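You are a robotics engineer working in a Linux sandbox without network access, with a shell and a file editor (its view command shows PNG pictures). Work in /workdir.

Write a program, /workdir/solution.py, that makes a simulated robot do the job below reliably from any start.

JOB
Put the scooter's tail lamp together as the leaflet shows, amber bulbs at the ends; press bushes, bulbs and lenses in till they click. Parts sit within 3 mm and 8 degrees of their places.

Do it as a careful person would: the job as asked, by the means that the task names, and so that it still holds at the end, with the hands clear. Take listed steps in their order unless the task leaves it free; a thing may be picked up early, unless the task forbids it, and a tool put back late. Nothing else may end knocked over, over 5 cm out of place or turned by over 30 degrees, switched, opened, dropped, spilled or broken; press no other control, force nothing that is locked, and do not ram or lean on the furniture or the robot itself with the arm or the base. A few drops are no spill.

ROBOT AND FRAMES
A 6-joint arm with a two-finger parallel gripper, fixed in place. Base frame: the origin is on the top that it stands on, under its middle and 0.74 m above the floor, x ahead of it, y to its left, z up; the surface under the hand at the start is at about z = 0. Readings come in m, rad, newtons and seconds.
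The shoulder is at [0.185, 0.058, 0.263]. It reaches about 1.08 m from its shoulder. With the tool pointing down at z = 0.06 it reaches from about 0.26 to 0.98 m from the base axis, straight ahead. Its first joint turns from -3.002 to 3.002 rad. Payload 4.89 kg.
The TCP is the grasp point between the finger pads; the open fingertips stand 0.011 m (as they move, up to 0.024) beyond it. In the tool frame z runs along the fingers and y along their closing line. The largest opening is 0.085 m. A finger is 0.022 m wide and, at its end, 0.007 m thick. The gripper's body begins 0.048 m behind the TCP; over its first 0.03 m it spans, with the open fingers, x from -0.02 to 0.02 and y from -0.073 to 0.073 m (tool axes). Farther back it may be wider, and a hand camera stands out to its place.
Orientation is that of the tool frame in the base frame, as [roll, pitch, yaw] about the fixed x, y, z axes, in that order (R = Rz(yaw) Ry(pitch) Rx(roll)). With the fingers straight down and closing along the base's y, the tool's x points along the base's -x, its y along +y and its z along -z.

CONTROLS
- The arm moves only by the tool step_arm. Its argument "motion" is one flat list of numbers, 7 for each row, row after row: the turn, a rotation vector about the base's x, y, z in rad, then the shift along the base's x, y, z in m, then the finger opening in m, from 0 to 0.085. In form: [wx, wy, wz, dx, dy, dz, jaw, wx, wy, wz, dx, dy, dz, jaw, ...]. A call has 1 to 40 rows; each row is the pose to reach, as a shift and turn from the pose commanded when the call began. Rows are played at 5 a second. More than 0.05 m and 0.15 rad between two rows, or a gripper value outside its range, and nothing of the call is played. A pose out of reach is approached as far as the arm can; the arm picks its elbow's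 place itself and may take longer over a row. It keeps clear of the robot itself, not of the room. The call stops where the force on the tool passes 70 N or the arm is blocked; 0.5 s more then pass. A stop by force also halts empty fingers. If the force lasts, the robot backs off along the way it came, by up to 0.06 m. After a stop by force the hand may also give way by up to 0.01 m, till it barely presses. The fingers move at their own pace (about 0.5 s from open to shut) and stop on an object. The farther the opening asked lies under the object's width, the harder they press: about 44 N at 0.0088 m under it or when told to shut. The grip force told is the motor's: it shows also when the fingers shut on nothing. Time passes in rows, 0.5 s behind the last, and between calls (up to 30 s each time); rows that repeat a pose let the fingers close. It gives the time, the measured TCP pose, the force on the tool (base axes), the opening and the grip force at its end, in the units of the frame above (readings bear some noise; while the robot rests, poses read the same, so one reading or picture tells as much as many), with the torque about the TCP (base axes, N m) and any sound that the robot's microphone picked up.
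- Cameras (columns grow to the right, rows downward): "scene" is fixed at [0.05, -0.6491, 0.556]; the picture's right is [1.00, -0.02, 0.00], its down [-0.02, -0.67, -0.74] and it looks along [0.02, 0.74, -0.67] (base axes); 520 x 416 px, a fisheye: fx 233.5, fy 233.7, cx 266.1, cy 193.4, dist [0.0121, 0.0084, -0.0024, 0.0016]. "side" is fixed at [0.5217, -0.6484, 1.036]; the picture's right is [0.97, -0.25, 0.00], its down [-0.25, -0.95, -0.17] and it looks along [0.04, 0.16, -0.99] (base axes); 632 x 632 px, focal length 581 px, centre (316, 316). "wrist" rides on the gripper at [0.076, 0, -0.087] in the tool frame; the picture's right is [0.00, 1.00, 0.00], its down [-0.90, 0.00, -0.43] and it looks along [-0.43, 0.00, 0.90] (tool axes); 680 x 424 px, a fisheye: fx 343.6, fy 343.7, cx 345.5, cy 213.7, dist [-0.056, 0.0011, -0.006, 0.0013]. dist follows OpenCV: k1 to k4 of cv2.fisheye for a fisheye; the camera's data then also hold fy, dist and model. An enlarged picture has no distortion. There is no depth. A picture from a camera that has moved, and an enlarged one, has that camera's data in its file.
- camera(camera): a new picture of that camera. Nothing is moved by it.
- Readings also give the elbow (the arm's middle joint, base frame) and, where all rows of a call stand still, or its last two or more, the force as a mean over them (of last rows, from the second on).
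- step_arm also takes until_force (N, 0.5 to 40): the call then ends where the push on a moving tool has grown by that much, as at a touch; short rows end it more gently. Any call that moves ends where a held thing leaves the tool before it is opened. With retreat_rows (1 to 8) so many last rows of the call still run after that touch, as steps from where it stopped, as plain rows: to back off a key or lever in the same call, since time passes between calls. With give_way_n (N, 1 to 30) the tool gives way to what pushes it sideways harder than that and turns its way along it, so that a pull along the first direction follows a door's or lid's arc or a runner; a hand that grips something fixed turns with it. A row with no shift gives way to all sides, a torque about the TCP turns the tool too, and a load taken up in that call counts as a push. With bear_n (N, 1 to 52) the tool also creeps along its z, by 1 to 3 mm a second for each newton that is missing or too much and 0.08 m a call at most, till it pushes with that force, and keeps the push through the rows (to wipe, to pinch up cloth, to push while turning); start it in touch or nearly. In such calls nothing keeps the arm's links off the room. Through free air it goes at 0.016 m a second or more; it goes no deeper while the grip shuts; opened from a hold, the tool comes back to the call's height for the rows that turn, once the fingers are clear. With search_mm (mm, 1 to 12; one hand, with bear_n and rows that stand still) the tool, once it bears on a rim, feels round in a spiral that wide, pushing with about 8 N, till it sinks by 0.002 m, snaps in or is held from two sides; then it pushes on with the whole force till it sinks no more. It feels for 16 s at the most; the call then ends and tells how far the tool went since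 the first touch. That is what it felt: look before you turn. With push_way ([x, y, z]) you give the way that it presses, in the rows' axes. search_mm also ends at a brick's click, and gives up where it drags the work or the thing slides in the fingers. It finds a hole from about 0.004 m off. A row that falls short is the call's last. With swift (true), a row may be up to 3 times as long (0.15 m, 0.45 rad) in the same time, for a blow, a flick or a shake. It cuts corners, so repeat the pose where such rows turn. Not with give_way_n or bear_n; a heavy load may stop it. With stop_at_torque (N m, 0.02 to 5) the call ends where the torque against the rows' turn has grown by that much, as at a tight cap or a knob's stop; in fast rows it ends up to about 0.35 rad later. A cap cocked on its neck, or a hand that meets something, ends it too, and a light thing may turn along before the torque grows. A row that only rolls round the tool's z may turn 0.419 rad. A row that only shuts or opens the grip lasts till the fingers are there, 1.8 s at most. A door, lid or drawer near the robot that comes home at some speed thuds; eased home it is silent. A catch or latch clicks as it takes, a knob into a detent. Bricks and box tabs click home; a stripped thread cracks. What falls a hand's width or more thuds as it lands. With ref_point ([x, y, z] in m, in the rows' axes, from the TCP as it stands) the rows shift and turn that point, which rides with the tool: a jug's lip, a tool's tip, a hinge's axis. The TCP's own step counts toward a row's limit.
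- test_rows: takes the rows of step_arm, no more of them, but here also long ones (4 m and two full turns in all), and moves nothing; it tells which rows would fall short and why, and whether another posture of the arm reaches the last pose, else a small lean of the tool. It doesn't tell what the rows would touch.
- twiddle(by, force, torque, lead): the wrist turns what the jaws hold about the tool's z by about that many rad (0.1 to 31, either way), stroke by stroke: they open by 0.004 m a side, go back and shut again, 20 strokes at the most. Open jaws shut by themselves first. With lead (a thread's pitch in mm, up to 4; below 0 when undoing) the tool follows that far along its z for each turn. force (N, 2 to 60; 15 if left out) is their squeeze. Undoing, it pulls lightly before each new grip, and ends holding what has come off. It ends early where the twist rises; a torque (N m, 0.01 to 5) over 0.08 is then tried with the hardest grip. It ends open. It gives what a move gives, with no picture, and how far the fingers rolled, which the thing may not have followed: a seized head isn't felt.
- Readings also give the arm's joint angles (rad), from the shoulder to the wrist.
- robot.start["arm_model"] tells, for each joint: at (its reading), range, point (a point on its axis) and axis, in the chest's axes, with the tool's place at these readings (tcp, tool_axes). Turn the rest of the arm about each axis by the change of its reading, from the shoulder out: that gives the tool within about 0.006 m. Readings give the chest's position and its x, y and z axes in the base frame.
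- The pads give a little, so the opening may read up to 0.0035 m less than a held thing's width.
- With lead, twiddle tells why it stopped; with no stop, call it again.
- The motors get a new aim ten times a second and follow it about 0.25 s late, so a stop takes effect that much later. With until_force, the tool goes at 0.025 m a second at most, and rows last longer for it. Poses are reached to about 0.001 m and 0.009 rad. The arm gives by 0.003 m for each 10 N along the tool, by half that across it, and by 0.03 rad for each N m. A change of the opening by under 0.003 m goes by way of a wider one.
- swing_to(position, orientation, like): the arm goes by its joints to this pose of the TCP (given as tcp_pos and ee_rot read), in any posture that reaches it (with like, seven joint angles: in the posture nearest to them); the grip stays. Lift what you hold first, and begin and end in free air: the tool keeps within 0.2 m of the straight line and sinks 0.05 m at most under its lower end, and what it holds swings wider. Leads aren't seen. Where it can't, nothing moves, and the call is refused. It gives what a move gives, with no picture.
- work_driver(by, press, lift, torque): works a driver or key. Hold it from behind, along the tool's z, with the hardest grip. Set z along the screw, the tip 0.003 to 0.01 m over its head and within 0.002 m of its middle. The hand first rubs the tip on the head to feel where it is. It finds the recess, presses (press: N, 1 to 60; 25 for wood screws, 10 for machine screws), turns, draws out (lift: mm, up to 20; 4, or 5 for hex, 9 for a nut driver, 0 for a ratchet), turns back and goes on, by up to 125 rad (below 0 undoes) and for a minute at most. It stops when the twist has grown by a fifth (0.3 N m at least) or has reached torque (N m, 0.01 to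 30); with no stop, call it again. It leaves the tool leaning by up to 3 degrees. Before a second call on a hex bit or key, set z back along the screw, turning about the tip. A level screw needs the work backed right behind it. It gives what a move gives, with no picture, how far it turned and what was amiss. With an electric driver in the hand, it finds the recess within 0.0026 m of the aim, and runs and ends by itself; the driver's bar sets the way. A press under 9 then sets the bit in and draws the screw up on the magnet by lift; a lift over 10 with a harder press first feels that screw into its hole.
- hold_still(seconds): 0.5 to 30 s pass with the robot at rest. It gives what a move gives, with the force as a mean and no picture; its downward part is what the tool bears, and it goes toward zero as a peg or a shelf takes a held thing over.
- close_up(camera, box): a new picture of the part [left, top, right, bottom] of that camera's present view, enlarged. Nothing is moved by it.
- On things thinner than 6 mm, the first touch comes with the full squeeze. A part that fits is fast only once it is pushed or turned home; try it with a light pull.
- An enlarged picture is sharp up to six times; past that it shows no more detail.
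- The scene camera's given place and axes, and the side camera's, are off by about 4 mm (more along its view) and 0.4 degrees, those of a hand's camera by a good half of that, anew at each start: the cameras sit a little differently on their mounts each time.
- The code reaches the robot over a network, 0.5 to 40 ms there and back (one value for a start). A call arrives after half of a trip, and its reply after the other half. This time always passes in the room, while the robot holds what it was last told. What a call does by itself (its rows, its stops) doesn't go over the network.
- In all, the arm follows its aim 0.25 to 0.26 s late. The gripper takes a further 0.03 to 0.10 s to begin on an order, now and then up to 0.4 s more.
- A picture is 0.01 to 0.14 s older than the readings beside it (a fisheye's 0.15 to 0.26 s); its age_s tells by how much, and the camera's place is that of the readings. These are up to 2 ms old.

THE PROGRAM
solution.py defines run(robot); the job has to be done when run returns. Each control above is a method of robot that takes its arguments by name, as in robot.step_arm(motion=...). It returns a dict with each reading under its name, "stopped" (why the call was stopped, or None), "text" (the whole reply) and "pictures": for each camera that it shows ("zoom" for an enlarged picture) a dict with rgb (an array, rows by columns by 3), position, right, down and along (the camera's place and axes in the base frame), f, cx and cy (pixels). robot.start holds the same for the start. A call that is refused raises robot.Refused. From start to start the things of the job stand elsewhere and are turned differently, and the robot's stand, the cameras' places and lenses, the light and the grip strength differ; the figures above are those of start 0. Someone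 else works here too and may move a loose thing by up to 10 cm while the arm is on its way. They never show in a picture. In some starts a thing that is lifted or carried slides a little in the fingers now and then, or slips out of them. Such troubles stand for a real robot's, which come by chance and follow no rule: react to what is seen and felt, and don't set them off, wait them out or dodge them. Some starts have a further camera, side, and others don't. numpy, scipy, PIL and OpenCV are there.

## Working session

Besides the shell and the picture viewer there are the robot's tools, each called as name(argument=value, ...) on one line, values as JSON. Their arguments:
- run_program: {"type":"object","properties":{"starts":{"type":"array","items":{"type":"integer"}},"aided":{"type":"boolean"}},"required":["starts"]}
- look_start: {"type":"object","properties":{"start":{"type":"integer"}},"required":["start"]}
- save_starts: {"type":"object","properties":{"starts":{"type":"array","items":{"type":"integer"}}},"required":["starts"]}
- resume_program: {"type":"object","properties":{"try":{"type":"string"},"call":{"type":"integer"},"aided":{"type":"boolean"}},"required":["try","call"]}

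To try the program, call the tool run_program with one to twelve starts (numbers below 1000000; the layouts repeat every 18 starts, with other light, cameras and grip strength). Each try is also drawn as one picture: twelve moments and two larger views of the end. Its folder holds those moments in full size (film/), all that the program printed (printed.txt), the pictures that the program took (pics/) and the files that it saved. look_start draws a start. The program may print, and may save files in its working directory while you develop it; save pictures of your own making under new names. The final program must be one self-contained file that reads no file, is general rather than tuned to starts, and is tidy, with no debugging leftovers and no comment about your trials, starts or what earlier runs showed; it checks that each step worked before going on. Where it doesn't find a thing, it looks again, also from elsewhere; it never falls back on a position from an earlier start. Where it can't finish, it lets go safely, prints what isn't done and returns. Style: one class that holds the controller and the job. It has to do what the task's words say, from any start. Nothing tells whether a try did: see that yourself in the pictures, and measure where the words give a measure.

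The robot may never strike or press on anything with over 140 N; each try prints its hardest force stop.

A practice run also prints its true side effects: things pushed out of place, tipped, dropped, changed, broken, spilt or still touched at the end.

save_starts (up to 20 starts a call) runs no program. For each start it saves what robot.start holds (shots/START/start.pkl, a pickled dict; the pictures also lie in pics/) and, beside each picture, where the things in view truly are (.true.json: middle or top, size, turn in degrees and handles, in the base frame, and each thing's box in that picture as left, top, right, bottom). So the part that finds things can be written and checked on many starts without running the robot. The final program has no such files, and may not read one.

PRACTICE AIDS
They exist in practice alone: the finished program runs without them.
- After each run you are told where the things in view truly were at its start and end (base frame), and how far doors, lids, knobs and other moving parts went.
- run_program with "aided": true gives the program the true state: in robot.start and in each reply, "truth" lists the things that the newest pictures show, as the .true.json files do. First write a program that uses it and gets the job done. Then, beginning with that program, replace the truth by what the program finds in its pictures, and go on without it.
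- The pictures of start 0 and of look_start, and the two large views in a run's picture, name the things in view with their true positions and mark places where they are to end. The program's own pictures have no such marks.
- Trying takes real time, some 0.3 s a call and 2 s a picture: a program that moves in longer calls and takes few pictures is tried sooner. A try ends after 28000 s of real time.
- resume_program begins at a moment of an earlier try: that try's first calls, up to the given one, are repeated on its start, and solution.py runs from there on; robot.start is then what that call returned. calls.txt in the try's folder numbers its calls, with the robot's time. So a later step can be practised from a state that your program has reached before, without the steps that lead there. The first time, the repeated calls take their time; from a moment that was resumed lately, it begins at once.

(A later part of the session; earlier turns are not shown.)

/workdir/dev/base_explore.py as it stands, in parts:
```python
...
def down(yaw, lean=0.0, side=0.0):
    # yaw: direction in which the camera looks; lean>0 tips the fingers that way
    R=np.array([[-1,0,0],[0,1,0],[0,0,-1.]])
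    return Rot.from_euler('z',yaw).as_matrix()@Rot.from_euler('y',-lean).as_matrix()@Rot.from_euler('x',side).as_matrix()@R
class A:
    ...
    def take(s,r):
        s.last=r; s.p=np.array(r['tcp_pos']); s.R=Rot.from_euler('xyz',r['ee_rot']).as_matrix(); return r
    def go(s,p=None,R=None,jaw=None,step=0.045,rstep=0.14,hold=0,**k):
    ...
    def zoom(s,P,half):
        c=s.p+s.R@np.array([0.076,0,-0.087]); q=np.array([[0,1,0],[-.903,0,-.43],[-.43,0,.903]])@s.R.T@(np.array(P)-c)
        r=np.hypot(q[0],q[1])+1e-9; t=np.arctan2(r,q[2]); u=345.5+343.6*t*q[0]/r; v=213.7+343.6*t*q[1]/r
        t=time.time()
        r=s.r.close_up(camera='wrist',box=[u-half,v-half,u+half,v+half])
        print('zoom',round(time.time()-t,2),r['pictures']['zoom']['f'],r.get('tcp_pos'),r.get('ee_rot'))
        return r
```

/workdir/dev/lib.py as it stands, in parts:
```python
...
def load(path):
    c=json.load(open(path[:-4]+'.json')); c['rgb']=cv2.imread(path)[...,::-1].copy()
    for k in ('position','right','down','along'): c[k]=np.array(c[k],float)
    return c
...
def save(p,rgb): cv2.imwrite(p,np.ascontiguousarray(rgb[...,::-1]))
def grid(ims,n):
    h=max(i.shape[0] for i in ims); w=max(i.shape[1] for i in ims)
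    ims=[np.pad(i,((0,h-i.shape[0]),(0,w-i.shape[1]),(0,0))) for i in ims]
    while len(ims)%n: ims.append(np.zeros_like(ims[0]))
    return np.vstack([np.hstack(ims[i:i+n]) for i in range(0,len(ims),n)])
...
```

run_program(starts=[3], aided=true)

```text
start 3: the program ran to its end; ended at 62 s after 59 calls; force stops 0; side effects: none; picture: runs/007_start3/film.png
truly, at the start (base frame, m): square reflector middle [0.504, -0.141, 0.012], turned -148.0 degrees; square grey seal middle [0.439, -0.084, 0.011], turned -77.0 degrees; long reflector middle [0.441, -0.209, 0.012], turned 46.0 degrees; long grey seal middle [0.747, -0.229, 0.011], turned -43.0 degrees; square reflector middle [0.336, -0.212, 0.012], turned 25.0 degrees; square grey seal middle [0.621, -0.09, 0.011], turned -70.0 degrees; amber lens middle [0.727, -0.455, 0.014], turned -53.0 degrees; amber flasher bulb middle [0.499, -0.259, 0.017], turned 166.0 degrees; red lens middle [0.855, -0.485, 0.014], turned 162.0 degrees; clear stop bulb middle [0.618, -0.5, 0.017], turned -16.0 degrees; clear stop bulb middle [0.463, -0.359, 0.017], turned 38.0 degrees; amber lens middle [0.534, -0.621, 0.014], turned 154.0 degrees; amber flasher bulb middle [0.552, -0.479, 0.017], turned -92.0 degrees; blue mounting bush middle [0.579, -0.428, 0.009], turned -67.0 degrees; blue mounting bush middle [0.824, -0.389, 0.009], turned 32.0 degrees; black pickup middle [0.437, 0.055, 0.014], turned -37.0 degrees
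truly, at the end (base frame, m): square reflector middle [0.504, -0.141, 0.012], turned -148.0 degrees; square grey seal middle [0.439, -0.084, 0.011], turned -77.0 degrees; long reflector middle [0.441, -0.209, 0.012], turned 46.0 degrees; long grey seal middle [0.747, -0.229, 0.011], turned -43.0 degrees; square reflector middle [0.336, -0.212, 0.012], turned 25.0 degrees; square grey seal middle [0.621, -0.09, 0.011], turned -70.0 degrees; amber lens middle [0.727, -0.455, 0.014], turned -53.0 degrees; amber flasher bulb middle [0.499, -0.259, 0.017], turned 166.0 degrees; red lens middle [0.855, -0.485, 0.014], turned 162.0 degrees; clear stop bulb middle [0.618, -0.5, 0.017], turned -16.0 degrees; clear stop bulb middle [0.463, -0.359, 0.017], turned 38.0 degrees; amber lens middle [0.534, -0.621, 0.014], turned 154.0 degrees; amber flasher bulb middle [0.552, -0.479, 0.017], turned -92.0 degrees; blue mounting bush middle [0.579, -0.428, 0.009], turned -67.0 degrees; blue mounting bush middle [0.824, -0.389, 0.009], turned 32.0 degrees; bulb holder block middle [0.579, -0.369, 0.009], turned -45.0 degrees
al', 'centre': [0.747, -0.229, 0.011], 'size': [0.095, 0.059, 0.003], 'yaw': -43.0, 'tilt': 0, 'foot_top_z': [0.009, 0.012]}, {'name': 'square reflector', 'centre': [0.336, -0.212, 0.012], 'size': [0.047, 0.047, 0.024], 'yaw': 25.0, 'tilt': 0, 'foot_top_z': [0.0, 0.024]}, {'name': 'square grey seal', 'centre': [0.621, -0.09, 0.011], 'size': [0.059, 0.059, 0.003], 'yaw': -70.0, 'tilt': 0, 'foot_top_z': [0.009, 0.012]}, {'name': 'amber lens', 'centre': [0.727, -0.455, 0.014], 'size': [0.058, 0.058, 0.027], 'yaw': -53.0, 'tilt': 0, 'foot_top_z': [0.0, 0.027]}, {'name': 'amber flasher bulb', 'centre': [0.499, -0.259, 0.017], 'size': [0.017, 0.017, 0.033], 'yaw': 166.0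, 'tilt': 0, 'foot_top_z': [0.0, 0.033]}, {'name': 'red lens', 'centre': [0.855, -0.485, 0.014], 'size': [0.094, 0.058, 0.027], 'yaw': 162.0, 'tilt': 0, 'foot_top_z': [0.0, 0.027]}, {'name': 'clear stop bulb', 'centre': [0.618, -0.5, 0.017], 'size': [0.017, 0.017, 0.033], 'yaw': -16.0, 'tilt': 0, 'foot_top_z': [0.0, 0.033]}, {'name': 'clear stop bulb', 'centre': [0.463, -0.359, 0.017], 'size': [0.017, 0.017, 0.033], 'yaw': 38.0, 'tilt': 0, 'foot_top_z': [0.0, 0.033]}, {'name': 'amber lens', 'centre': [0.534, -0.621, 0.014], 'size': [0.058, 0.058, 0.027], 'yaw': 154.0, 'tilt': 0, 'foot_top_z': [0.0, 0.027]}, {'name': 'amber flasher bulb', 'centre': [0.552, -0.479, 0.017], 'size': [0.017, 0.017, 0.033], 'yaw': -92.0, 'tilt': 0, 'foot_top_z': [0.0, 0.033]}, {'name': 'blue mounting bush', 'centre': [0.579, -0.428, 0.009], 'size': [0.017, 0.017, 0.018], 'yaw': -67.0, 'tilt': 0, 'foot_top_z': [0.0, 0.018]}, {'name': 'blue mounting bush', 'centre': [0.824, -0.389, 0.009], 'size': [0.017, 0.017, 0.018], 'yaw': 32.0, 'tilt': 0, 'foot_top_z': [0.0, 0.018]}, {'name': 'bulb holder block', 'centre': [0.579, -0.369, 0.009], 'size': [0.184, 0.03, 0.017], 'yaw': -45.0, 'tilt': 0, 'foot_top_z': [0.0, 0.017]}], 'pictures': {}}
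go [ 0.55 -0.25  0.25] err [ 1.  -0.1  0.2] [-0.003  0.002  0.001] F [0.6, 0.4, 0.3] op 0.0847 0.1 None t 54.0 1.23 []
go [ 0.68 -0.38  0.2 ] err [1.4 2.4 1.1] [ 0.004 -0.002 -0.001] F [-0.1, 0.0, -0.2] op 0.0847 0.1 None t 56.0 0.83 []
go [ 0.62 -0.52  0.2 ] err [-1.5  0.7  0. ] [ 0.002 -0.004  0.001] F [-0.1, 0.5, -0.2] op 0.0847 0.0 None t 57.9 0.81 []
go [ 0.7  -0.42  0.2 ] err [ 0.5  0.6 -0.5] [-0.003  0.002  0.001] F [-0.1, -0.1, 0.0] op 0.0847 0.0 None t 59.5 0.52 []
go [ 0.55 -0.25  0.35] err [ 0.4  0.9 -0.7] [ 0.001 -0.001  0.004] F [-0.2, 0.5, 0.8] op 0.0847 0.0 None t 61.8 0.75 []
```

```bash
cd /workdir; grep '   E' runs/007_start3/printed.txt | head -15; grep POSE runs/007_start3/printed.txt; grep "^{" runs/007_start3/printed.txt | cut -c1-500; ls runs/007_start3/pics | grep png | tr '\n' ' '; python3 -c "
import sys; sys.path.insert(0,'dev')
from lib import *
import glob
F=sorted(glob.glob('runs/007_start3/pics/*zoom.png'))
I=[load(f)['rgb'] for f in F]
save('tmp/a.png',grid(I[:4],2))
"
```

```text
   E [-1.8 -0.5  1.4] [-0.705, 0.637, 0.0, 1.656, 2.297, 1.569, -1.403] [-3.14, 0.002, -2.444]
   E [ 1.   0.1 -0.7] [-0.702, 0.646, 0.0, 1.651, 2.299, 1.571, -1.4] [-3.14, 0.002, -2.444]
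   E [-0.2  1.3 -0.8] [-0.702, 0.642, 0.0, 1.656, 2.302, 1.571, -1.4] [-3.138, 0.002, -2.444]
   E [-0.  -0.1 -0. ] [-0.703, 0.642, 0.0, 1.653, 2.299, 1.571, -1.401] [-3.14, 0.002, -2.444]
   E [-0.  -0.1 -0. ] [-0.703, 0.642, 0.0, 1.653, 2.299, 1.571, -1.401] [-3.14, 0.002, -2.444]
   E [-1.2 -0.8  0.6] [-0.702, 0.349, 0.0, 2.032, 2.384, 1.569, -1.4] [-3.138, 0.002, -2.444]
   E [ 1.6  1.6 -0.4] [-0.695, 0.354, 0.0, 2.026, 2.382, 1.571, -1.393] [-3.14, 0.002, -2.444]
   E [-0.5  0.7  0.9] [-0.698, 0.349, 0.0, 2.03, 2.382, 1.569, -1.396] [-3.14, 0.002, -2.444]
   E [ 0.2 -1.5 -0.4] [-0.7, 0.354, 0.0, 2.026, 2.382, 1.571, -1.398] [-3.14, 0.002, -2.444]
   E [-0.5 -0.2  0.4] [-0.7, 0.349, 0.0, 2.03, 2.382, 1.571, -1.398] [-3.14, 0.002, -2.444]
   E [-1.6  1.3  0.2] [-0.614, 0.541, 0.0, 1.766, 2.311, 1.571, -1.312] [-3.14, 0.0, -2.444]
   E [ 0.4 -0.6  0.2] [-0.616, 0.545, 0.0, 1.759, 2.307, 1.571, -1.314] [-3.14, 0.002, -2.444]
   E [ 0.2 -0.6 -0.7] [-0.616, 0.546, 0.0, 1.761, 2.311, 1.571, -1.314] [-3.138, 0.002, -2.444]
   E [ 0.2 -0.5  0.4] [-0.616, 0.545, 0.0, 1.759, 2.307, 1.571, -1.314] [-3.138, 0.002, -2.444]
   E [ 0.4  0.6 -0. ] [-0.614, 0.545, 0.0, 1.761, 2.309, 1.571, -1.312] [-3.138, 0.002, -2.444]
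POSE [ 0.6219 -0.3608  0.2492] [-3.133, 1.253, 2.648]
POSE [ 0.6205 -0.3612  0.2499] [1.89, -0.002, 1.072]
{'stopped': None, 'text': 'would fall short: row 1 (row 1: joint 3 at its end (1 is at the shoulder); short by 0.042 m and 0.0 rad; no clear posture reaches the last pose from here; it does with the tool turned by [0.105, -0.506, 0.0] rad about the base axes)', 'would fall short': 'row 1 (row 1: joint 3 at its end (1 is at the shoulder); short by 0.042 m and 0.0 rad; no clear posture reaches the last pose from here; it does with the tool turned by [0.105, -0.506, 0.0] rad about the base axes)', 
000_scene.png 000_side.png 000_wrist.png 038_zoom.png 040_zoom.png 043_zoom.png 044_zoom.png 048_zoom.png 050_zoom.png 052_zoom.png 054_zoom.png 057_wrist.png 060_wrist.png 062_wrist.png 065_wrist.png 067_wrist.png 069_wrist.png 
```

View /workdir/tmp/a.png

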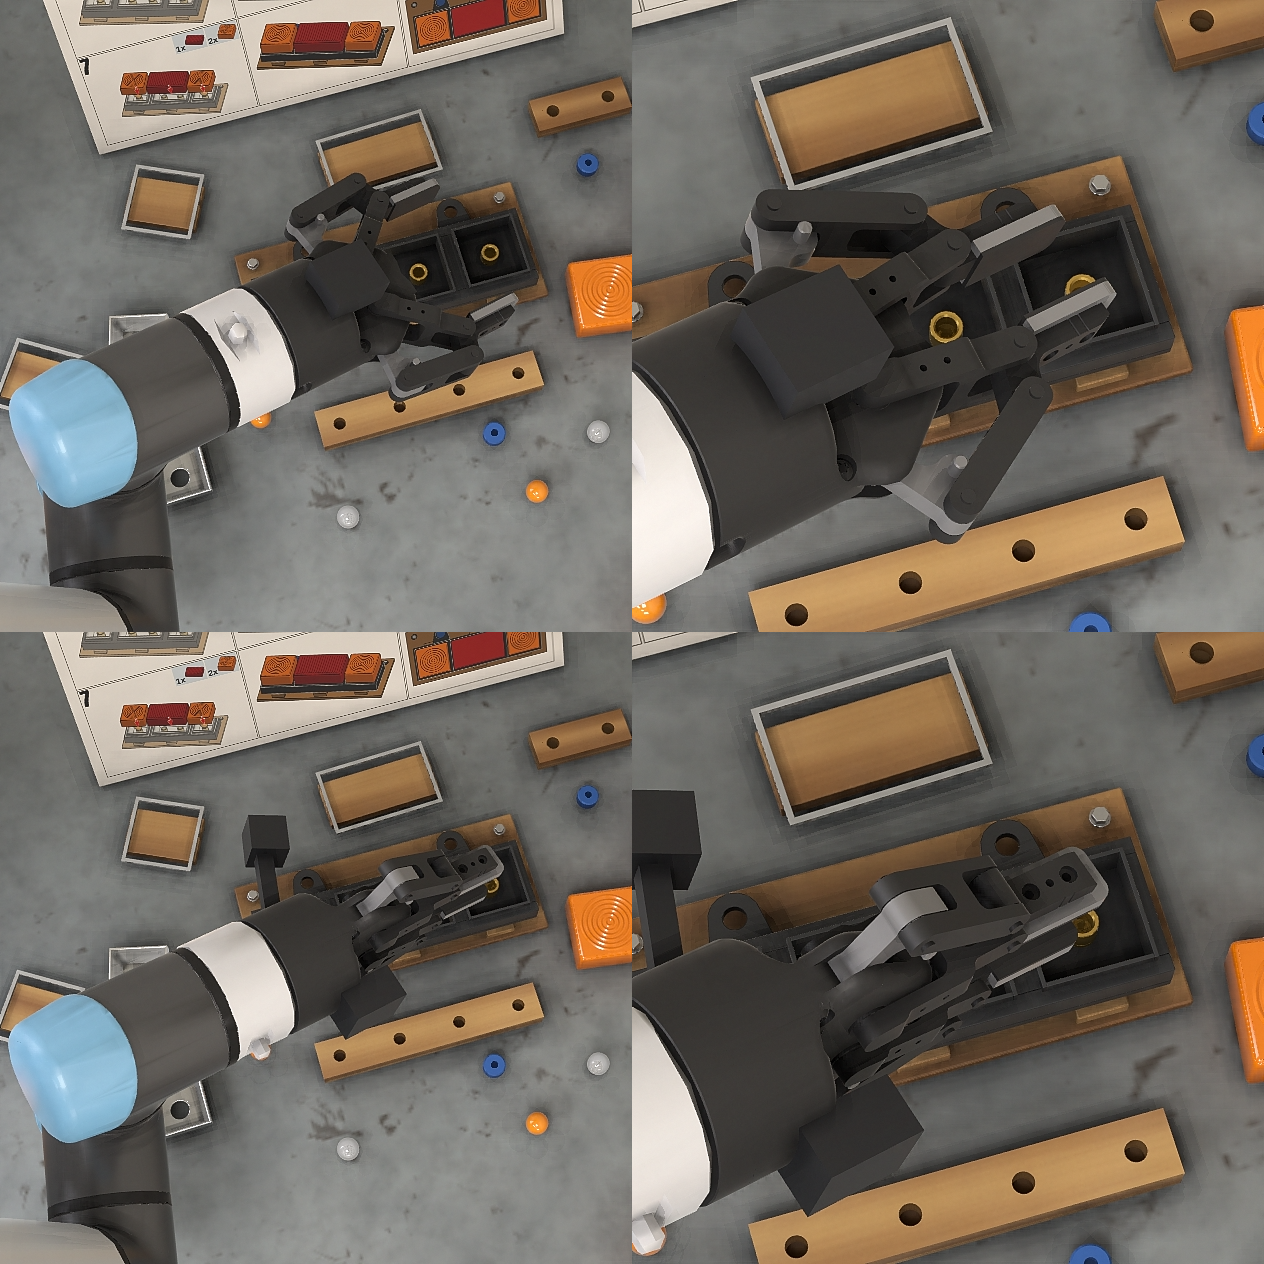

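```bash
cd /workdir; cp dev/base_explore.py solution.py; cat >> solution.py <<'E'
def run(robot):
    a=A(robot)
    a.go([0.62,-0.28,0.2],down(0.7),hold=1)
    def seq(name,rows,n,**k):
        out=[]
        for i in range(n):
            sg=1 if (i//5)%2==0 else -1
            p0=a.p.copy(); m=[]
            for d in rows: m+=[0,0,0,*[sg*x for x in d],0.085]
            r=a.take(robot.step_arm(motion=m,**k)); out.append((a.p-p0-sg*np.array(rows[-1]))*1e3)
        print('SEQ',name,' | '.join('%.1f %.1f %.1f'%tuple(o) for o in out),'  at',a.p,r['stopped'])
    seq('x .25',[[.00025,0,0]],10)
    seq('x .5',[[.0005,0,0]],10)
    seq('z .5',[[0,0,-.0005]],10)
    seq('z 2',[[0,0,-.002]],10)
    seq('z 10',[[0,0,-.01]],10)
    seq('z 10 hold',[[0,0,-.01]]*4,10)
    seq('z 10 in 10 rows',[[0,0,-.001*i] for i in range(1,11)],10)
    seq('z 10 until',[[0,0,-.01]],10,until_force=5)
    seq('z 10 give',[[0,0,-.005],[0,0,-.01]],10,give_way_n=5)
    seq('x .5 until',[[.0005,0,0]],10,until_force=5)
    seq('x .5 give',[[.0005,0,0]],10,give_way_n=5)
    for i in range(5):
        p0=a.p.copy(); r=a.take(robot.step_arm(motion=[0,0,0,0,0,0,.085]*2,bear_n=3)); print('SEQ bear',np.round((a.p-p0)*1e3,1),r['clock'],r['stopped'])
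        a.take(robot.step_arm(motion=[0,0,0,0,0,min(.045,p0[2]-a.p[2]),.085]))
        if a.p[2]<0.15: break
    print(r['text'])
E
```

```text
(no output)
```

run_program(starts=[3], aided=true)

```text
start 3: the program ran to its end; ended at 118 s after 121 calls; force stops 0; side effects: none; picture: runs/008_start3/film.png
truly, at the start (base frame, m): square reflector middle [0.504, -0.141, 0.012], turned -148.0 degrees; square grey seal middle [0.439, -0.084, 0.011], turned -77.0 degrees; long reflector middle [0.441, -0.209, 0.012], turned 46.0 degrees; long grey seal middle [0.747, -0.229, 0.011], turned -43.0 degrees; square reflector middle [0.336, -0.212, 0.012], turned 25.0 degrees; square grey seal middle [0.621, -0.09, 0.011], turned -70.0 degrees; amber lens middle [0.727, -0.455, 0.014], turned -53.0 degrees; amber flasher bulb middle [0.499, -0.259, 0.017], turned 166.0 degrees; red lens middle [0.855, -0.485, 0.014], turned 162.0 degrees; clear stop bulb middle [0.618, -0.5, 0.017], turned -16.0 degrees; clear stop bulb middle [0.463, -0.359, 0.017], turned 38.0 degrees; amber lens middle [0.534, -0.621, 0.014], turned 154.0 degrees; amber flasher bulb middle [0.552, -0.479, 0.017], turned -92.0 degrees; blue mounting bush middle [0.579, -0.428, 0.009], turned -67.0 degrees; blue mounting bush middle [0.824, -0.389, 0.009], turned 32.0 degrees; black pickup middle [0.437, 0.055, 0.014], turned -37.0 degrees
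truly, at the end (base frame, m): square reflector middle [0.504, -0.141, 0.012], turned -148.0 degrees; square grey seal middle [0.439, -0.084, 0.011], turned -77.0 degrees; long reflector middle [0.441, -0.209, 0.012], turned 46.0 degrees; long grey seal middle [0.747, -0.229, 0.011], turned -43.0 degrees; square reflector middle [0.336, -0.212, 0.012], turned 25.0 degrees; square grey seal middle [0.621, -0.09, 0.011], turned -70.0 degrees; amber lens middle [0.727, -0.455, 0.014], turned -53.0 degrees; amber flasher bulb middle [0.499, -0.259, 0.017], turned 166.0 degrees; red lens middle [0.855, -0.485, 0.014], turned 162.0 degrees; clear stop bulb middle [0.618, -0.5, 0.017], turned -16.0 degrees; clear stop bulb middle [0.463, -0.359, 0.017], turned 38.0 degrees; amber lens middle [0.534, -0.621, 0.014], turned 154.0 degrees; amber flasher bulb middle [0.552, -0.479, 0.017], turned -92.0 degrees; blue mounting bush middle [0.579, -0.428, 0.009], turned -67.0 degrees; blue mounting bush middle [0.824, -0.389, 0.009], turned 32.0 degrees; bulb holder block middle [0.579, -0.369, 0.009], turned -45.0 degrees
-0.1 0.0   at [ 0.6193 -0.2802  0.2003] None
SEQ z .5 0.0 0.1 0.3 | 1.0 -1.3 -0.4 | 0.1 1.1 -1.0 | -0.2 -0.5 1.4 | 0.4 1.1 -0.7 | -0.3 -1.2 0.6 | 0.0 0.0 -0.5 | 0.0 0.0 -0.5 | 0.1 0.1 0.4 | -0.1 0.0 -0.6   at [ 0.6203 -0.2808  0.1993] None
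SEQ z 2 0.1 0.2 -0.1 | 1.0 0.9 0.0 | -0.1 -0.4 1.2 | 0.2 0.0 0.1 | -1.1 0.0 -0.1 | 0.0 -0.1 -0.1 | -0.2 0.2 0.1 | 0.1 -0.1 0.4 | 0.0 0.0 -0.8 | -0.2 0.2 0.2   at [ 0.6201 -0.2799  0.2002] None
SEQ z 10 0.4 0.4 -1.1 | -0.1 -0.9 0.4 | 0.0 -0.1 -0.3 | 0.3 -0.2 0.1 | -0.3 0.9 -0.5 | 1.0 -0.1 0.7 | 0.7 0.2 0.0 | -0.9 1.2 0.7 | 1.1 -0.1 -0.7 | -1.3 -0.8 -0.5   at [ 0.621  -0.2794  0.199 ] None
SEQ z 10 hold -0.8 -1.2 1.3 | 0.2 -0.4 -0.4 | -0.8 1.9 0.3 | 0.2 -0.3 -0.2 | -1.0 -0.3 0.1 | 0.0 0.1 -0.5 | -0.2 -0.3 0.4 | 0.5 -0.3 0.8 | 1.6 0.0 -0.5 | -0.3 0.4 -0.3   at [ 0.6204 -0.2798  0.2   ] None
SEQ z 10 in 10 rows 0.2 0.0 -0.1 | -0.8 -0.8 0.6 | 0.7 0.1 -0.1 | -0.7 -0.1 -0.0 | 0.6 0.0 0.0 | 0.1 -0.1 -0.2 | -0.4 0.3 0.5 | -0.1 0.0 -0.5 | -0.5 0.7 -0.2 | 0.8 -1.1 0.7   at [ 0.6203 -0.2808  0.2007] None
SEQ z 10 until 0.0 1.1 -0.2 | 0.0 0.2 -1.9 | -0.1 0.1 0.7 | 0.4 -0.3 1.0 | -0.8 0.8 0.5 | 0.4 0.1 0.0 | 0.1 0.2 -0.7 | -0.5 0.3 -0.6 | -0.8 -0.3 -0.1 | 1.0 -0.7 -0.0   at [ 0.62   -0.2793  0.1994] None
SEQ z 10 give 0.1 0.0 0.5 | -0.3 0.1 -0.8 | 0.0 -0.1 0.4 | 0.5 -0.3 -0.0 | -0.8 0.3 0.3 | 0.4 -0.1 0.3 | -0.4 0.0 -0.4 | 0.1 0.2 -0.2 | 0.2 0.1 0.5 | -0.2 -0.3 -0.3   at [ 0.6196 -0.2794  0.1997] None
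SEQ x .5 until -0.5 0.0 0.2 | -0.5 0.0 0.0 | 0.7 0.1 -0.3 | 0.5 0.0 0.1 | -0.5 0.0 0.1 | 0.5 0.0 0.0 | -0.4 -0.2 -0.1 | 0.5 0.0 -0.1 | -0.5 0.3 0.3 | 0.5 0.0 -0.1   at [ 0.6199 -0.2792  0.1998] None
SEQ x .5 give -0.4 -0.1 0.0 | -0.1 -0.1 -0.2 | 0.6 -0.1 0.0 | -0.4 0.0 0.1 | 0.4 0.1 -0.2 | 0.4 0.0 0.1 | -0.5 0.0 0.1 | 0.6 0.0 -0.1 | -0.6 0.0 0.2 | 0.5 0.1 -0.1   at [ 0.6204 -0.2793  0.1997] None
SEQ bear [-0.7 -0.1 -2. ] 110.6 None
SEQ bear [-0.1  0.  -2.4] 112.3 None
SEQ bear [ 0.2 -0.1 -2.7] 113.9 None
SEQ bear [-0.1 -0.4 -2.5] 115.5 None
SEQ bear [-0.1  0.  -2.3] 117.2 None
clock: 117.2
tcp_pos: [0.6198, -0.2796, 0.1978]
ee_rot: [3.14, 0.002, -2.442]
wrist_force: [0.6, -0.3, 0.2]
mean force: [-0.23, -0.06, -0.19]
wrist_torque: [-0.01, -0.04, 0.0]
opening: 0.0852
grip_force: 0.1
joint angles: [-0.681, 0.436, 0.0, 1.696, 2.131, 1.567, -1.381]
elbow: [0.2043, -0.1075, 0.6472]
joints allow a turn about the tool's z of: [4.363, -1.571]
chest position: [0.0001, -0.0001, 0.263]
chest axes: [[1.0, 0.0, 0.0], [0.0, 1.0, 0.0], [0.0, 0.0, 1.0]]
```

```bash
cd /workdir; cp dev/base_explore.py dev/proto1.py; cat >> dev/proto1.py <<'E'
def tip(w): return 0.011+np.sqrt(.0575**2-(w/2-.0057)**2)-.044
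HC=np.array([0.6492,-0.2981]); HY=-0.7842
def hp(x,y): return HC+np.array([np.cos(HY)*x-np.sin(HY)*y,np.sin(HY)*x+np.cos(HY)*y])
SKIP=('clock','tcp_pos','ee_rot','joint angles','elbow','joints allow','chest')
class B(A):
    def say(s,tag):
        r=s.last; print('  >',tag,r['clock'],np.round((s.p-[*s.aim,0])*1e3,1),' | '.join(l for l in r['text'].split('\n') if not l.startswith(SKIP)))
    def mv(s,p=None,R=None,jaw=None,step=.045,hold=0,**k):
        p=s.p if p is None else np.array(p,float); R=s.R if R is None else R
        if jaw is not None: s.jaw=jaw
        w=Rot.from_matrix(R@s.R.T).as_rotvec(); d=p-s.p
        n=max(1,int(np.ceil(max(np.linalg.norm(d)/step,np.linalg.norm(w)/.14))))
        rows=[[*(w*i/n),*(d*i/n),s.jaw] for i in range(1,n+1)]; rows+=[rows[-1]]*hold
        return s.take(s.r.step_arm(motion=[float(x) for row in rows for x in row],**k))
    def fine(s,p,R):
        for i in range(4):
            if i and np.linalg.norm((s.p-p)[:2])<.0007: break
            s.mv(p,R,hold=1)
    def snap(s): s.r.close_up(camera='wrist',box=[205,124,485,404])
    def pick(s,xy,yaw,w,ztip,sq):
        R=down(yaw); s.aim=xy; z=ztip+tip(w)
        s.mv([*s.p[:2],.12]); s.mv([*xy,.12],R,jaw=min(.085,w+.016)); s.fine(np.r_[xy,z+.012],R); s.mv([*xy,z],R,hold=1); s.say('at'); z0=s.p[2]
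        s.mv(jaw=w-sq,hold=3); s.say('grip'); z0=s.p[2]; s.mv(s.p+[0,0,.02],step=.01); s.mv([*xy,.12]); s.say('lifted'); s.snap(); return z0
    def over(s,xy,yaw,z):
        R=down(yaw); s.aim=xy; s.mv([*xy,.12],R); s.fine(np.r_[xy,z],R); s.say('over'); s.snap()
    def leave(s,w):
        s.mv(jaw=w+.008,hold=3); s.say('open'); s.mv(s.p+[0,0,.02],step=.01); s.mv(s.p+[0,0,.04],hold=1,jaw=.085); s.snap()
    def press(s,z,F,search=None):
        s.mv([*s.aim,z],step=.002,until_force=4); s.say('touch')
        k=dict(search_mm=search) if search else {}
        s.mv(hold=7,bear_n=F,**k); s.say('bear')
D=np.radians
def run(robot):
    a=B(robot)
    a.mv([0.55,-0.2,0.2],down(0))
    for xy,yaw,x in (([0.579,-0.428],D(45),-.062),([0.824,-0.389],D(0),.062)):
        z0=a.pick(xy,yaw,.017,.009,.006); print('Z0',z0)
        a.over(hp(x,.0468),HY+np.pi/2,z0+.0234+.004); a.press(z0+.012,25,3 if x<0 else None); a.leave(.017)
    for xy,yaw,x in (([0.504,-0.141],D(-58),-.081),([0.441,-0.209],D(46),0),([0.336,-0.212],D(25),.081)):
        z0=a.pick(xy,yaw,.047,.018,.004); print('Z0',z0)
        a.over(hp(x,0),HY,z0+.044); a.mv([*a.aim,z0+.015],step=.002,until_force=4); a.say('touch'); a.mv(a.p+[0,0,.001]); a.leave(.047)
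    for xy,x in (([0.499,-0.259],-.081),([0.552,-0.479],.081),([0.463,-0.359],-.02),([0.618,-0.5],.02)):
        z0=a.pick(xy,HY,.017,.018,.005); print('Z0',z0)
        a.over(hp(x,0),HY,z0+.034+.004); a.press(z0+.02,20,3 if x<0 else None); a.leave(.017)
    for xy,yaw,x in (([0.439,-0.084],D(-77),-.081),([0.747,-0.229],D(-43),0),([0.621,-0.09],D(-70),.081)):
        z0=a.pick(xy,yaw,.059,.0075,.003); print('Z0',z0)
        a.over(hp(x,0),HY,z0+.037); a.mv([*a.aim,z0+.018],step=.002,until_force=4); a.say('touch'); a.mv(a.p+[0,0,.001]); a.leave(.059)
    for xy,yaw,x in (([0.727,-0.455],D(-53),-.081),([0.534,-0.621],D(-26),.081)):
        z0=a.pick(xy,yaw,.058,.010,.008); print('Z0',z0)
        a.over(hp(x,0),HY,z0+.046); a.press(z0+.03,35,3 if x<0 else None); a.leave(.058)
E
cp dev/proto1.py solution.py
```

```text
(no output)
```

run_program(starts=[3], aided=true)

```text
start 3: the program ran to its end; ended at 330 s after 292 calls; force stops 1, the hardest at 78 N; side effects: none; picture: runs/009_start3/film.png
truly, at the start (base frame, m): square reflector middle [0.504, -0.141, 0.012], turned -148.0 degrees; square grey seal middle [0.439, -0.084, 0.011], turned -77.0 degrees; long reflector middle [0.441, -0.209, 0.012], turned 46.0 degrees; long grey seal middle [0.747, -0.229, 0.011], turned -43.0 degrees; square reflector middle [0.336, -0.212, 0.012], turned 25.0 degrees; square grey seal middle [0.621, -0.09, 0.011], turned -70.0 degrees; amber lens middle [0.727, -0.455, 0.014], turned -53.0 degrees; amber flasher bulb middle [0.499, -0.259, 0.017], turned 166.0 degrees; red lens middle [0.855, -0.485, 0.014], turned 162.0 degrees; clear stop bulb middle [0.618, -0.5, 0.017], turned -16.0 degrees; clear stop bulb middle [0.463, -0.359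, 0.017], turned 38.0 degrees; amber lens middle [0.534, -0.621, 0.014], turned 154.0 degrees; amber flasher bulb middle [0.552, -0.479, 0.017], turned -92.0 degrees; blue mounting bush middle [0.579, -0.428, 0.009], turned -67.0 degrees; blue mounting bush middle [0.824, -0.389, 0.009], turned 32.0 degrees; black pickup middle [0.437, 0.055, 0.014], turned -37.0 degrees
truly, at the end (base frame, m): square reflector middle [0.592, -0.241, 0.032], turned -135.0 degrees; square grey seal middle [0.591, -0.241, 0.036], turned -45.0 degrees; long reflector middle [0.622, -0.507, 0.021], turned -34.0 degrees; long grey seal middle [0.649, -0.298, 0.036], turned -45.0 degrees; square reflector middle [0.433, -0.208, 0.012], turned 17.0 degrees; square grey seal middle [0.707, -0.355, 0.036], turned -45.0 degrees; amber lens middle [0.592, -0.241, 0.051], turned -45.0 degrees; amber flasher bulb middle [0.592, -0.241, 0.04], turned 167.0 degrees; red lens middle [0.855, -0.485, 0.014], turned 162.0 degrees; clear stop bulb middle [0.602, -0.497, 0.008], turned 52.0 degrees; clear stop bulb middle [0.661, -0.309, 0.04], turned 42.0 degrees; amber lens middle [0.707, -0.356, 0.051], turned 135.0 degrees; amber flasher bulb middle [0.707, -0.355, 0.041], turned -93.0 degrees; blue mounting bush middle [0.639, -0.221, 0.024], turned -70.0 degrees; blue mounting bush middle [0.726, -0.309, 0.024], turned 76.0 degrees; bulb holder block middle [0.579, -0.369, 0.009], turned -45.0 degrees
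stops so far: 1, the hardest at 78 N
  > touch 297.3 [-0.6  0.5 67.4] wrist_force: [0.7, -2.0, -0.4] | wrist_torque: [0.08, -0.03, 0.01] | opening: 0.0583 | grip_force: 36.3 | heard: snap | stops so far: 1, the hardest at 78 N | stopped in row 6: the force on the tool changed by as much as was asked; the commanded pose now lies on the row's line, as far along as the tool got
  > bear 302.5 [-0.5  0.6 67. ] wrist_force: [0.3, -0.2, -0.3] | mean force: [-1.49, -0.86, 9.91] | wrist_torque: [-0.01, 0.01, 0.04] | opening: 0.0583 | grip_force: 37.2 | the tool went since the first touch: [0.0001, 0.0002, -0.0004] | heard: pop | stops so far: 1, the hardest at 78 N | stopped in row 8: it sank and bears again, or is held from two sides; the commanded pose is now the measured one
  > open 304.0 [-0.5  0.6 67. ] wrist_force: [0.7, -0.1, -0.4] | mean force: [-0.07, 0.14, -0.02] | wrist_torque: [0.02, 0.0, 0.02] | opening: 0.0657 | grip_force: 0.0 | stops so far: 1, the hardest at 78 N
  > at 312.5 [-0.9 -1.  29.8] wrist_force: [-0.1, 0.3, -0.3] | wrist_torque: [-0.01, -0.01, 0.0] | opening: 0.0747 | grip_force: 0.0 | stops so far: 1, the hardest at 78 N
  > grip 314.1 [-0.9 -0.9 30. ] wrist_force: [-0.2, -1.2, 0.8] | mean force: [0.0, -0.16, 0.37] | wrist_torque: [0.0, 0.05, 0.01] | opening: 0.058 | grip_force: 37.5 | stops so far: 1, the hardest at 78 N
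  > lifted 316.1 [  0.8  -0.4 121.6] wrist_force: [-0.1, 0.5, 0.0] | wrist_torque: [0.01, -0.03, -0.01] | opening: 0.058 | grip_force: 36.9 | stops so far: 1, the hardest at 78 N
Z0 0.03
  > over 322.5 [-0.  -0.5 76.3] wrist_force: [0.0, 0.8, -1.1] | wrist_torque: [-0.03, 0.04, -0.02] | opening: 0.058 | grip_force: 37.2 | stops so far: 1, the hardest at 78 N
  > touch 323.7 [-0.  -0.2 75.3] wrist_force: [-1.7, 1.2, -0.4] | wrist_torque: [0.05, 0.04, -0.04] | opening: 0.058 | grip_force: 37.2 | stops so far: 1, the hardest at 78 N | stopped in row 3: the force on the tool changed by as much as was asked; the commanded pose now lies on the row's line, as far along as the tool got
  > bear 325.8 [ 0.3  0.  72.5] wrist_force: [-14.1, 11.2, 34.2] | mean force: [-12.55, 10.16, 28.32] | wrist_torque: [0.15, 0.23, -0.04] | opening: 0.058 | grip_force: 36.9 | heard: snap | stops so far: 1, the hardest at 78 N
  > open 328.3 [ 0.4 -0.1 72.1] wrist_force: [-0.4, 0.4, -0.5] | mean force: [-0.09, 0.13, 0.2] | wrist_torque: [-0.01, -0.02, 0.01] | opening: 0.0659 | grip_force: 0.0 | heard: pop | stops so far: 1, the hardest at 78 N
```

```bash
cd /workdir; cat > dev/short.sh <<'E'
sed -e 's/wrist_force/F/; s/ | wrist_torque: \[[^]]*\]//; s/mean force/mF/; s/opening/op/; s/grip_force/g/; s/ | stops so far[^|]*//; s/the force on the tool changed by as much as was asked/TOUCH/; s/; the commanded pose[^|]*//; s/the tool went since the first touch/went/' "$1"
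E
sh dev/short.sh runs/009_start3/printed.txt | grep -v -e '> at' -e '> lifted' -e '> open' -e Z0| cut -c1-210
```

```text
  > grip 12.2 [ 0.9  0.4 33. ] F: [0.2, -0.4, -0.3] | mF: [0.07, 0.08, 0.14] | op: 0.0178 | g: 37.4
  > over 19.7 [-0.5 -0.7 60.5] F: [-0.1, 0.3, 0.3] | op: 0.0178 | g: 37.9
  > touch 20.9 [-0.3 -0.9 56. ] F: [-0.2, -0.6, 0.8] | op: 0.0178 | g: 37.6 | stopped in row 4: TOUCH
  > bear 25.7 [ 1.1  1.2 47.9] F: [0.1, 0.2, 0.4] | mF: [-0.67, 0.14, 8.4] | op: 0.0178 | g: 37.7 | went: [0.0014, 0.0021, -0.0079] | heard: snap | stopped in row 8: it sank and bears again, or is held from two
  > grip 36.4 [ 0.9 -1.1 32.3] F: [-0.2, -0.1, 0.1] | mF: [-0.02, 0.14, -0.04] | op: 0.0172 | g: 38.0
  > over 42.0 [ 0.1 -0.6 59.2] F: [-0.2, 0.3, 0.2] | op: 0.0172 | g: 37.6
  > touch 43.7 [ 0.2 -0.3 54.8] F: [-0.1, 0.3, 0.0] | op: 0.0172 | g: 37.4 | stopped in row 6: TOUCH
  > bear 45.8 [ 0.9  0.6 47.1] F: [-5.0, 8.4, 24.6] | mF: [-2.91, 6.35, 18.39] | op: 0.0172 | g: 37.5
  > grip 59.0 [ 0.3  0.4 40. ] F: [-0.1, -0.3, 0.3] | mF: [0.22, 0.1, 0.09] | op: 0.0469 | g: 18.2
  > over 62.9 [-0.3  0.1 83.4] F: [0.2, -0.3, -0.4] | op: 0.0469 | g: 18.1
  > touch 64.9 [-1.7  0.3 74.1] F: [0.0, -0.1, 1.3] | op: 0.0469 | g: 18.0 | stopped in row 7: TOUCH
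  > grip 79.2 [-1.3  0.  39.9] F: [0.6, 0.5, 0.2] | mF: [0.08, 0.15, -0.16] | op: 0.0468 | g: 18.7
  > over 86.7 [ 0.1 -0.1 83.6] F: [0.8, 0.1, -0.6] | op: 0.0468 | g: 18.7
  > touch 88.5 [-0.8 -1.  76.5] F: [0.0, -0.1, 0.6] | op: 0.0468 | g: 19.2 | stopped in row 6: TOUCH
  > grip 102.4 [-0.1 -0.5 40.5] F: [0.3, -0.8, 0.0] | mF: [0.17, -0.02, -0.17] | op: 0.0432 | g: 0.1
  > over 110.4 [ 0.6 -0.3 84.2] F: [-0.3, 0.4, -0.3] | op: 0.0432 | g: 0.2
  > touch 113.7 [ 1.7  0.4 62.1] F: [-0.7, 0.8, 0.5] | op: 0.0432 | g: 0.0 | stopped in row 14: TOUCH
  > grip 124.9 [-0.9  0.  43.2] F: [-0.3, 0.0, -0.2] | mF: [0.2, -0.1, 0.29] | op: 0.0163 | g: 22.8
  > over 130.0 [-0.6  0.1 81.8] F: [0.2, 0.4, 0.2] | op: 0.0163 | g: 23.2
  > touch 132.7 [-0.4  0.3 66.8] F: [5.0, -0.6, -2.8] | op: 0.0163 | g: 22.9 | heard: snap | stopped in row 10: TOUCH
  > bear 137.6 [-0.1 -0.1 66.6] F: [1.4, 1.0, 1.2] | mF: [0.45, 1.89, 9.67] | op: 0.017 | g: 23.0 | went: [0.0003, -0.0004, -0.0001] | stopped in row 8: it sank and bears again, or is held from two sides
  > grip 149.0 [ 0.1  0.  43.5] F: [0.7, -0.3, -1.3] | mF: [0.11, -0.03, -0.01] | op: 0.0173 | g: 23.0
  > over 157.8 [-0.3  0.4 81.9] F: [-0.5, -0.2, 0.0] | op: 0.0173 | g: 23.2
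  > touch 159.9 [-0.5  0.4 71.6] F: [0.9, -1.1, -0.8] | op: 0.0173 | g: 22.5 | stopped in row 8: TOUCH
  > bear 162.0 [ 0.2  0.  67. ] F: [-3.9, 0.2, 19.4] | mF: [-1.41, -0.57, 15.69] | op: 0.0173 | g: 22.8 | heard: snap
  > grip 175.6 [ 1.  -0.6 41.5] F: [-0.7, -0.2, 1.0] | mF: [0.02, -0.06, 0.03] | op: 0.0168 | g: 22.6
  > over 180.9 [-0.   0.1 79. ] F: [0.3, 0.0, -0.6] | op: 0.0168 | g: 23.1
  > touch 183.3 [ 0.4 -0.8 65.2] F: [4.2, -1.3, -1.7] | op: 0.0168 | g: 22.8 | heard: snap | stopped in row 9: TOUCH
  > bear 189.3 [ 0.9 -0.8 63.7] F: [0.2, -0.8, 0.9] | mF: [0.38, 0.76, 9.14] | op: 0.0168 | g: 21.7 | went: [0.0004, 0.0, -0.0016] | heard: pop | stopped in row 8: it sank and bears again, or is held from two s
  > grip 201.9 [ 0.1 -1.4 59.1] F: [0.4, -0.3, -0.5] | mF: [-0.04, -0.01, 2.53] | op: 0.0169 | g: 20.2
  > over 210.4 [-1.1 -0.8 97.7] F: [-0.3, 0.6, -0.3] | op: 0.0169 | g: 20.5
  > touch 213.0 [-1.5  0.7 79.5] F: [-0.9, 1.3, -0.1] | op: 0.0169 | g: 20.5
  > bear 215.1 [ 0.6 -0.1 47.8] F: [3.7, -1.1, 12.6] | mF: [0.6, 0.52, 5.4] | op: 0.0164 | g: 19.7
  > grip 226.6 [-0.1  1.3 25.8] F: [-0.4, 0.4, -0.3] | mF: [0.04, -0.01, -0.12] | op: 0.0592 | g: 13.8
  > over 234.0 [-1.3 -0.2 63.7] F: [0.1, 0.1, -0.2] | op: 0.0592 | g: 13.8
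  > touch 235.6 [-1.5  0.8 56.6] F: [0.3, 0.0, -1.0] | op: 0.0592 | g: 14.2| stopped in row 6: TOUCH
  > grip 249.0 [-0.5 -0.6 27.3] F: [0.3, -0.4, -0.4] | mF: [-0.18, -0.07, 0.33] | op: 0.059 | g: 14.3
  > over 254.8 [-0.3 -0.3 64. ] F: [0.1, 0.2, -0.4] | op: 0.059 | g: 14.1
  > touch 256.9 [ 0.3 -0.8 53.3] F: [0.7, 0.8, 0.4] | op: 0.059 | g: 13.6| stopped in row 8: TOUCH
  > grip 268.5 [ 0.   0.3 25.2] F: [0.3, -0.6, 0.1] | mF: [0.04, 0.13, 0.09] | op: 0.0592 | g: 13.6
  > over 275.4 [-0.   0.2 61.5] F: [0.4, -0.4, 0.5] | op: 0.0592 | g: 13.8
  > touch 277.4 [-0.1  0.4 53.3] F: [0.0, 0.5, 0.3] | op: 0.0592 | g: 14.1| stopped in row 7: TOUCH
  > grip 288.0 [-0.4  0.5 30.5] F: [-0.8, -0.8, 0.2] | mF: [0.02, 0.13, 0.27] | op: 0.0583 | g: 36.4
  > over 295.5 [ 0.2  0.2 76.1] F: [0.3, -0.6, -0.1] | op: 0.0583 | g: 37.5
  > touch 297.3 [-0.6  0.5 67.4] F: [0.7, -2.0, -0.4] | op: 0.0583 | g: 36.3 | heard: snap| stopped in row 6: TOUCH
  > bear 302.5 [-0.5  0.6 67. ] F: [0.3, -0.2, -0.3] | mF: [-1.49, -0.86, 9.91] | op: 0.0583 | g: 37.2 | went: [0.0001, 0.0002, -0.0004] | heard: pop| stopped in row 8: it sank and bears again, or is held from 
  > grip 314.1 [-0.9 -0.9 30. ] F: [-0.2, -1.2, 0.8] | mF: [0.0, -0.16, 0.37] | op: 0.058 | g: 37.5
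  > over 322.5 [-0.  -0.5 76.3] F: [0.0, 0.8, -1.1] | op: 0.058 | g: 37.2
  > touch 323.7 [-0.  -0.2 75.3] F: [-1.7, 1.2, -0.4] | op: 0.058 | g: 37.2| stopped in row 3: TOUCH
  > bear 325.8 [ 0.3  0.  72.5] F: [-14.1, 11.2, 34.2] | mF: [-12.55, 10.16, 28.32] | op: 0.058 | g: 36.9 | heard: snap
```

View /workdir/runs/009_start3/film.png

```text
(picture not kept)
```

```bash
cd /workdir; cat > dev/sheet.py <<'E'
import sys,glob; sys.path.insert(0,'dev')
from lib import *
run,a,b=sys.argv[1],int(sys.argv[2]),int(sys.argv[3]); n=int(sys.argv[4]) if len(sys.argv)>4 else 6; S=int(sys.argv[5]) if len(sys.argv)>5 else 300
F=sorted(f for f in glob.glob(f'runs/{run}*/pics/*.png') if '/000_' not in f)
F=sorted(F,key=lambda f:int(f.split('/')[-1].split('_')[0]))
I=[]
for i,f in list(enumerate(F))[a:b]:
    im=cv2.imread(f)[...,::-1]; k=S/max(im.shape[:2]); im=cv2.resize(im,None,fx=k,fy=k,interpolation=cv2.INTER_AREA)
    cv2.putText(im,'%d:%s'%(i,f.split('/')[-1][:3]),(3,14),0,.5,(0,255,0),1); I.append(im)
save('tmp/a.png',grid(I,n)); print(len(F))
E
python3 dev/sheet.py 009 0 42 9 215; sh dev/short.sh runs/009_start3/printed.txt | sed -n '22,36p;62,74p' | cut -c1-250
```

```text
42
  > touch 64.9 [-1.7  0.3 74.1] F: [0.0, -0.1, 1.3] | op: 0.0469 | g: 18.0 | stopped in row 7: TOUCH
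  > open 67.1 [-1.8  0.4 75. ] F: [-0.8, -0.3, -0.6] | mF: [-0.01, -0.05, 0.11] | op: 0.055 | g: 0.0
  > at 77.6 [-1.4 -0.1 39.9] F: [-0.3, 0.4, -0.3] | op: 0.0632 | g: 0.1
  > grip 79.2 [-1.3  0.  39.9] F: [0.6, 0.5, 0.2] | mF: [0.08, 0.15, -0.16] | op: 0.0468 | g: 18.7
  > lifted 81.0 [  0.4   0.4 119.8] F: [0.4, -0.3, 0.1] | op: 0.0468 | g: 19.3
Z0 0.0399
  > over 86.7 [ 0.1 -0.1 83.6] F: [0.8, 0.1, -0.6] | op: 0.0468 | g: 18.7
  > touch 88.5 [-0.8 -1.  76.5] F: [0.0, -0.1, 0.6] | op: 0.0468 | g: 19.2 | stopped in row 6: TOUCH
  > open 91.0 [-0.9 -1.  77.4] F: [0.2, -0.3, 0.4] | mF: [0.13, 0.14, -0.31] | op: 0.0553 | g: 0.0
  > at 100.9 [-1.  -0.6 41. ] F: [0.1, 0.1, 0.0] | op: 0.063 | g: 0.0
  > grip 102.4 [-0.1 -0.5 40.5] F: [0.3, -0.8, 0.0] | mF: [0.17, -0.02, -0.17] | op: 0.0432 | g: 0.1
  > lifted 104.2 [ -0.2   0.4 118.4] F: [0.2, -0.9, 0.0] | op: 0.0432 | g: 0.0
Z0 0.0405
  > over 110.4 [ 0.6 -0.3 84.2] F: [-0.3, 0.4, -0.3] | op: 0.0432 | g: 0.2
  > touch 113.7 [ 1.7  0.4 62.1] F: [-0.7, 0.8, 0.5] | op: 0.0432 | g: 0.0 | stopped in row 14: TOUCH
  > at 200.2 [ 0.4 -3.2 62.6] F: [0.6, -0.3, 10.6] | op: 0.032 | g: 0.0| stopped in row 2: the force on the tool passed its limit at 78 N (the readings are from after the stop)
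  > grip 201.9 [ 0.1 -1.4 59.1] F: [0.4, -0.3, -0.5] | mF: [-0.04, -0.01, 2.53] | op: 0.0169 | g: 20.2
  > lifted 203.7 [ -0.9  -0.3 121.7] F: [0.0, 0.3, -0.2] | op: 0.0169 | g: 20.7
Z0 0.0591
  > over 210.4 [-1.1 -0.8 97.7] F: [-0.3, 0.6, -0.3] | op: 0.0169 | g: 20.5
  > touch 213.0 [-1.5  0.7 79.5] F: [-0.9, 1.3, -0.1] | op: 0.0169 | g: 20.5
  > bear 215.1 [ 0.6 -0.1 47.8] F: [3.7, -1.1, 12.6] | mF: [0.6, 0.52, 5.4] | op: 0.0164 | g: 19.7
  > open 217.2 [ 0.5  0.  47.7] F: [-1.1, 0.3, 0.1] | mF: [-0.43, -0.31, 0.12] | op: 0.0243 | g: 0.1
  > at 225.0 [-0.1  1.2 25.6] F: [-0.3, -0.1, -0.5] | op: 0.0754 | g: 0.1
  > grip 226.6 [-0.1  1.3 25.8] F: [-0.4, 0.4, -0.3] | mF: [0.04, -0.01, -0.12] | op: 0.0592 | g: 13.8
  > lifted 228.4 [-3.200e+00 -1.000e-01  1.198e+02] F: [-0.5, -0.6, 0.2] | op: 0.0592 | g: 13.8
Z0 0.0258
  > over 234.0 [-1.3 -0.2 63.7] F: [0.1, 0.1, -0.2] | op: 0.0592 | g: 13.8
```

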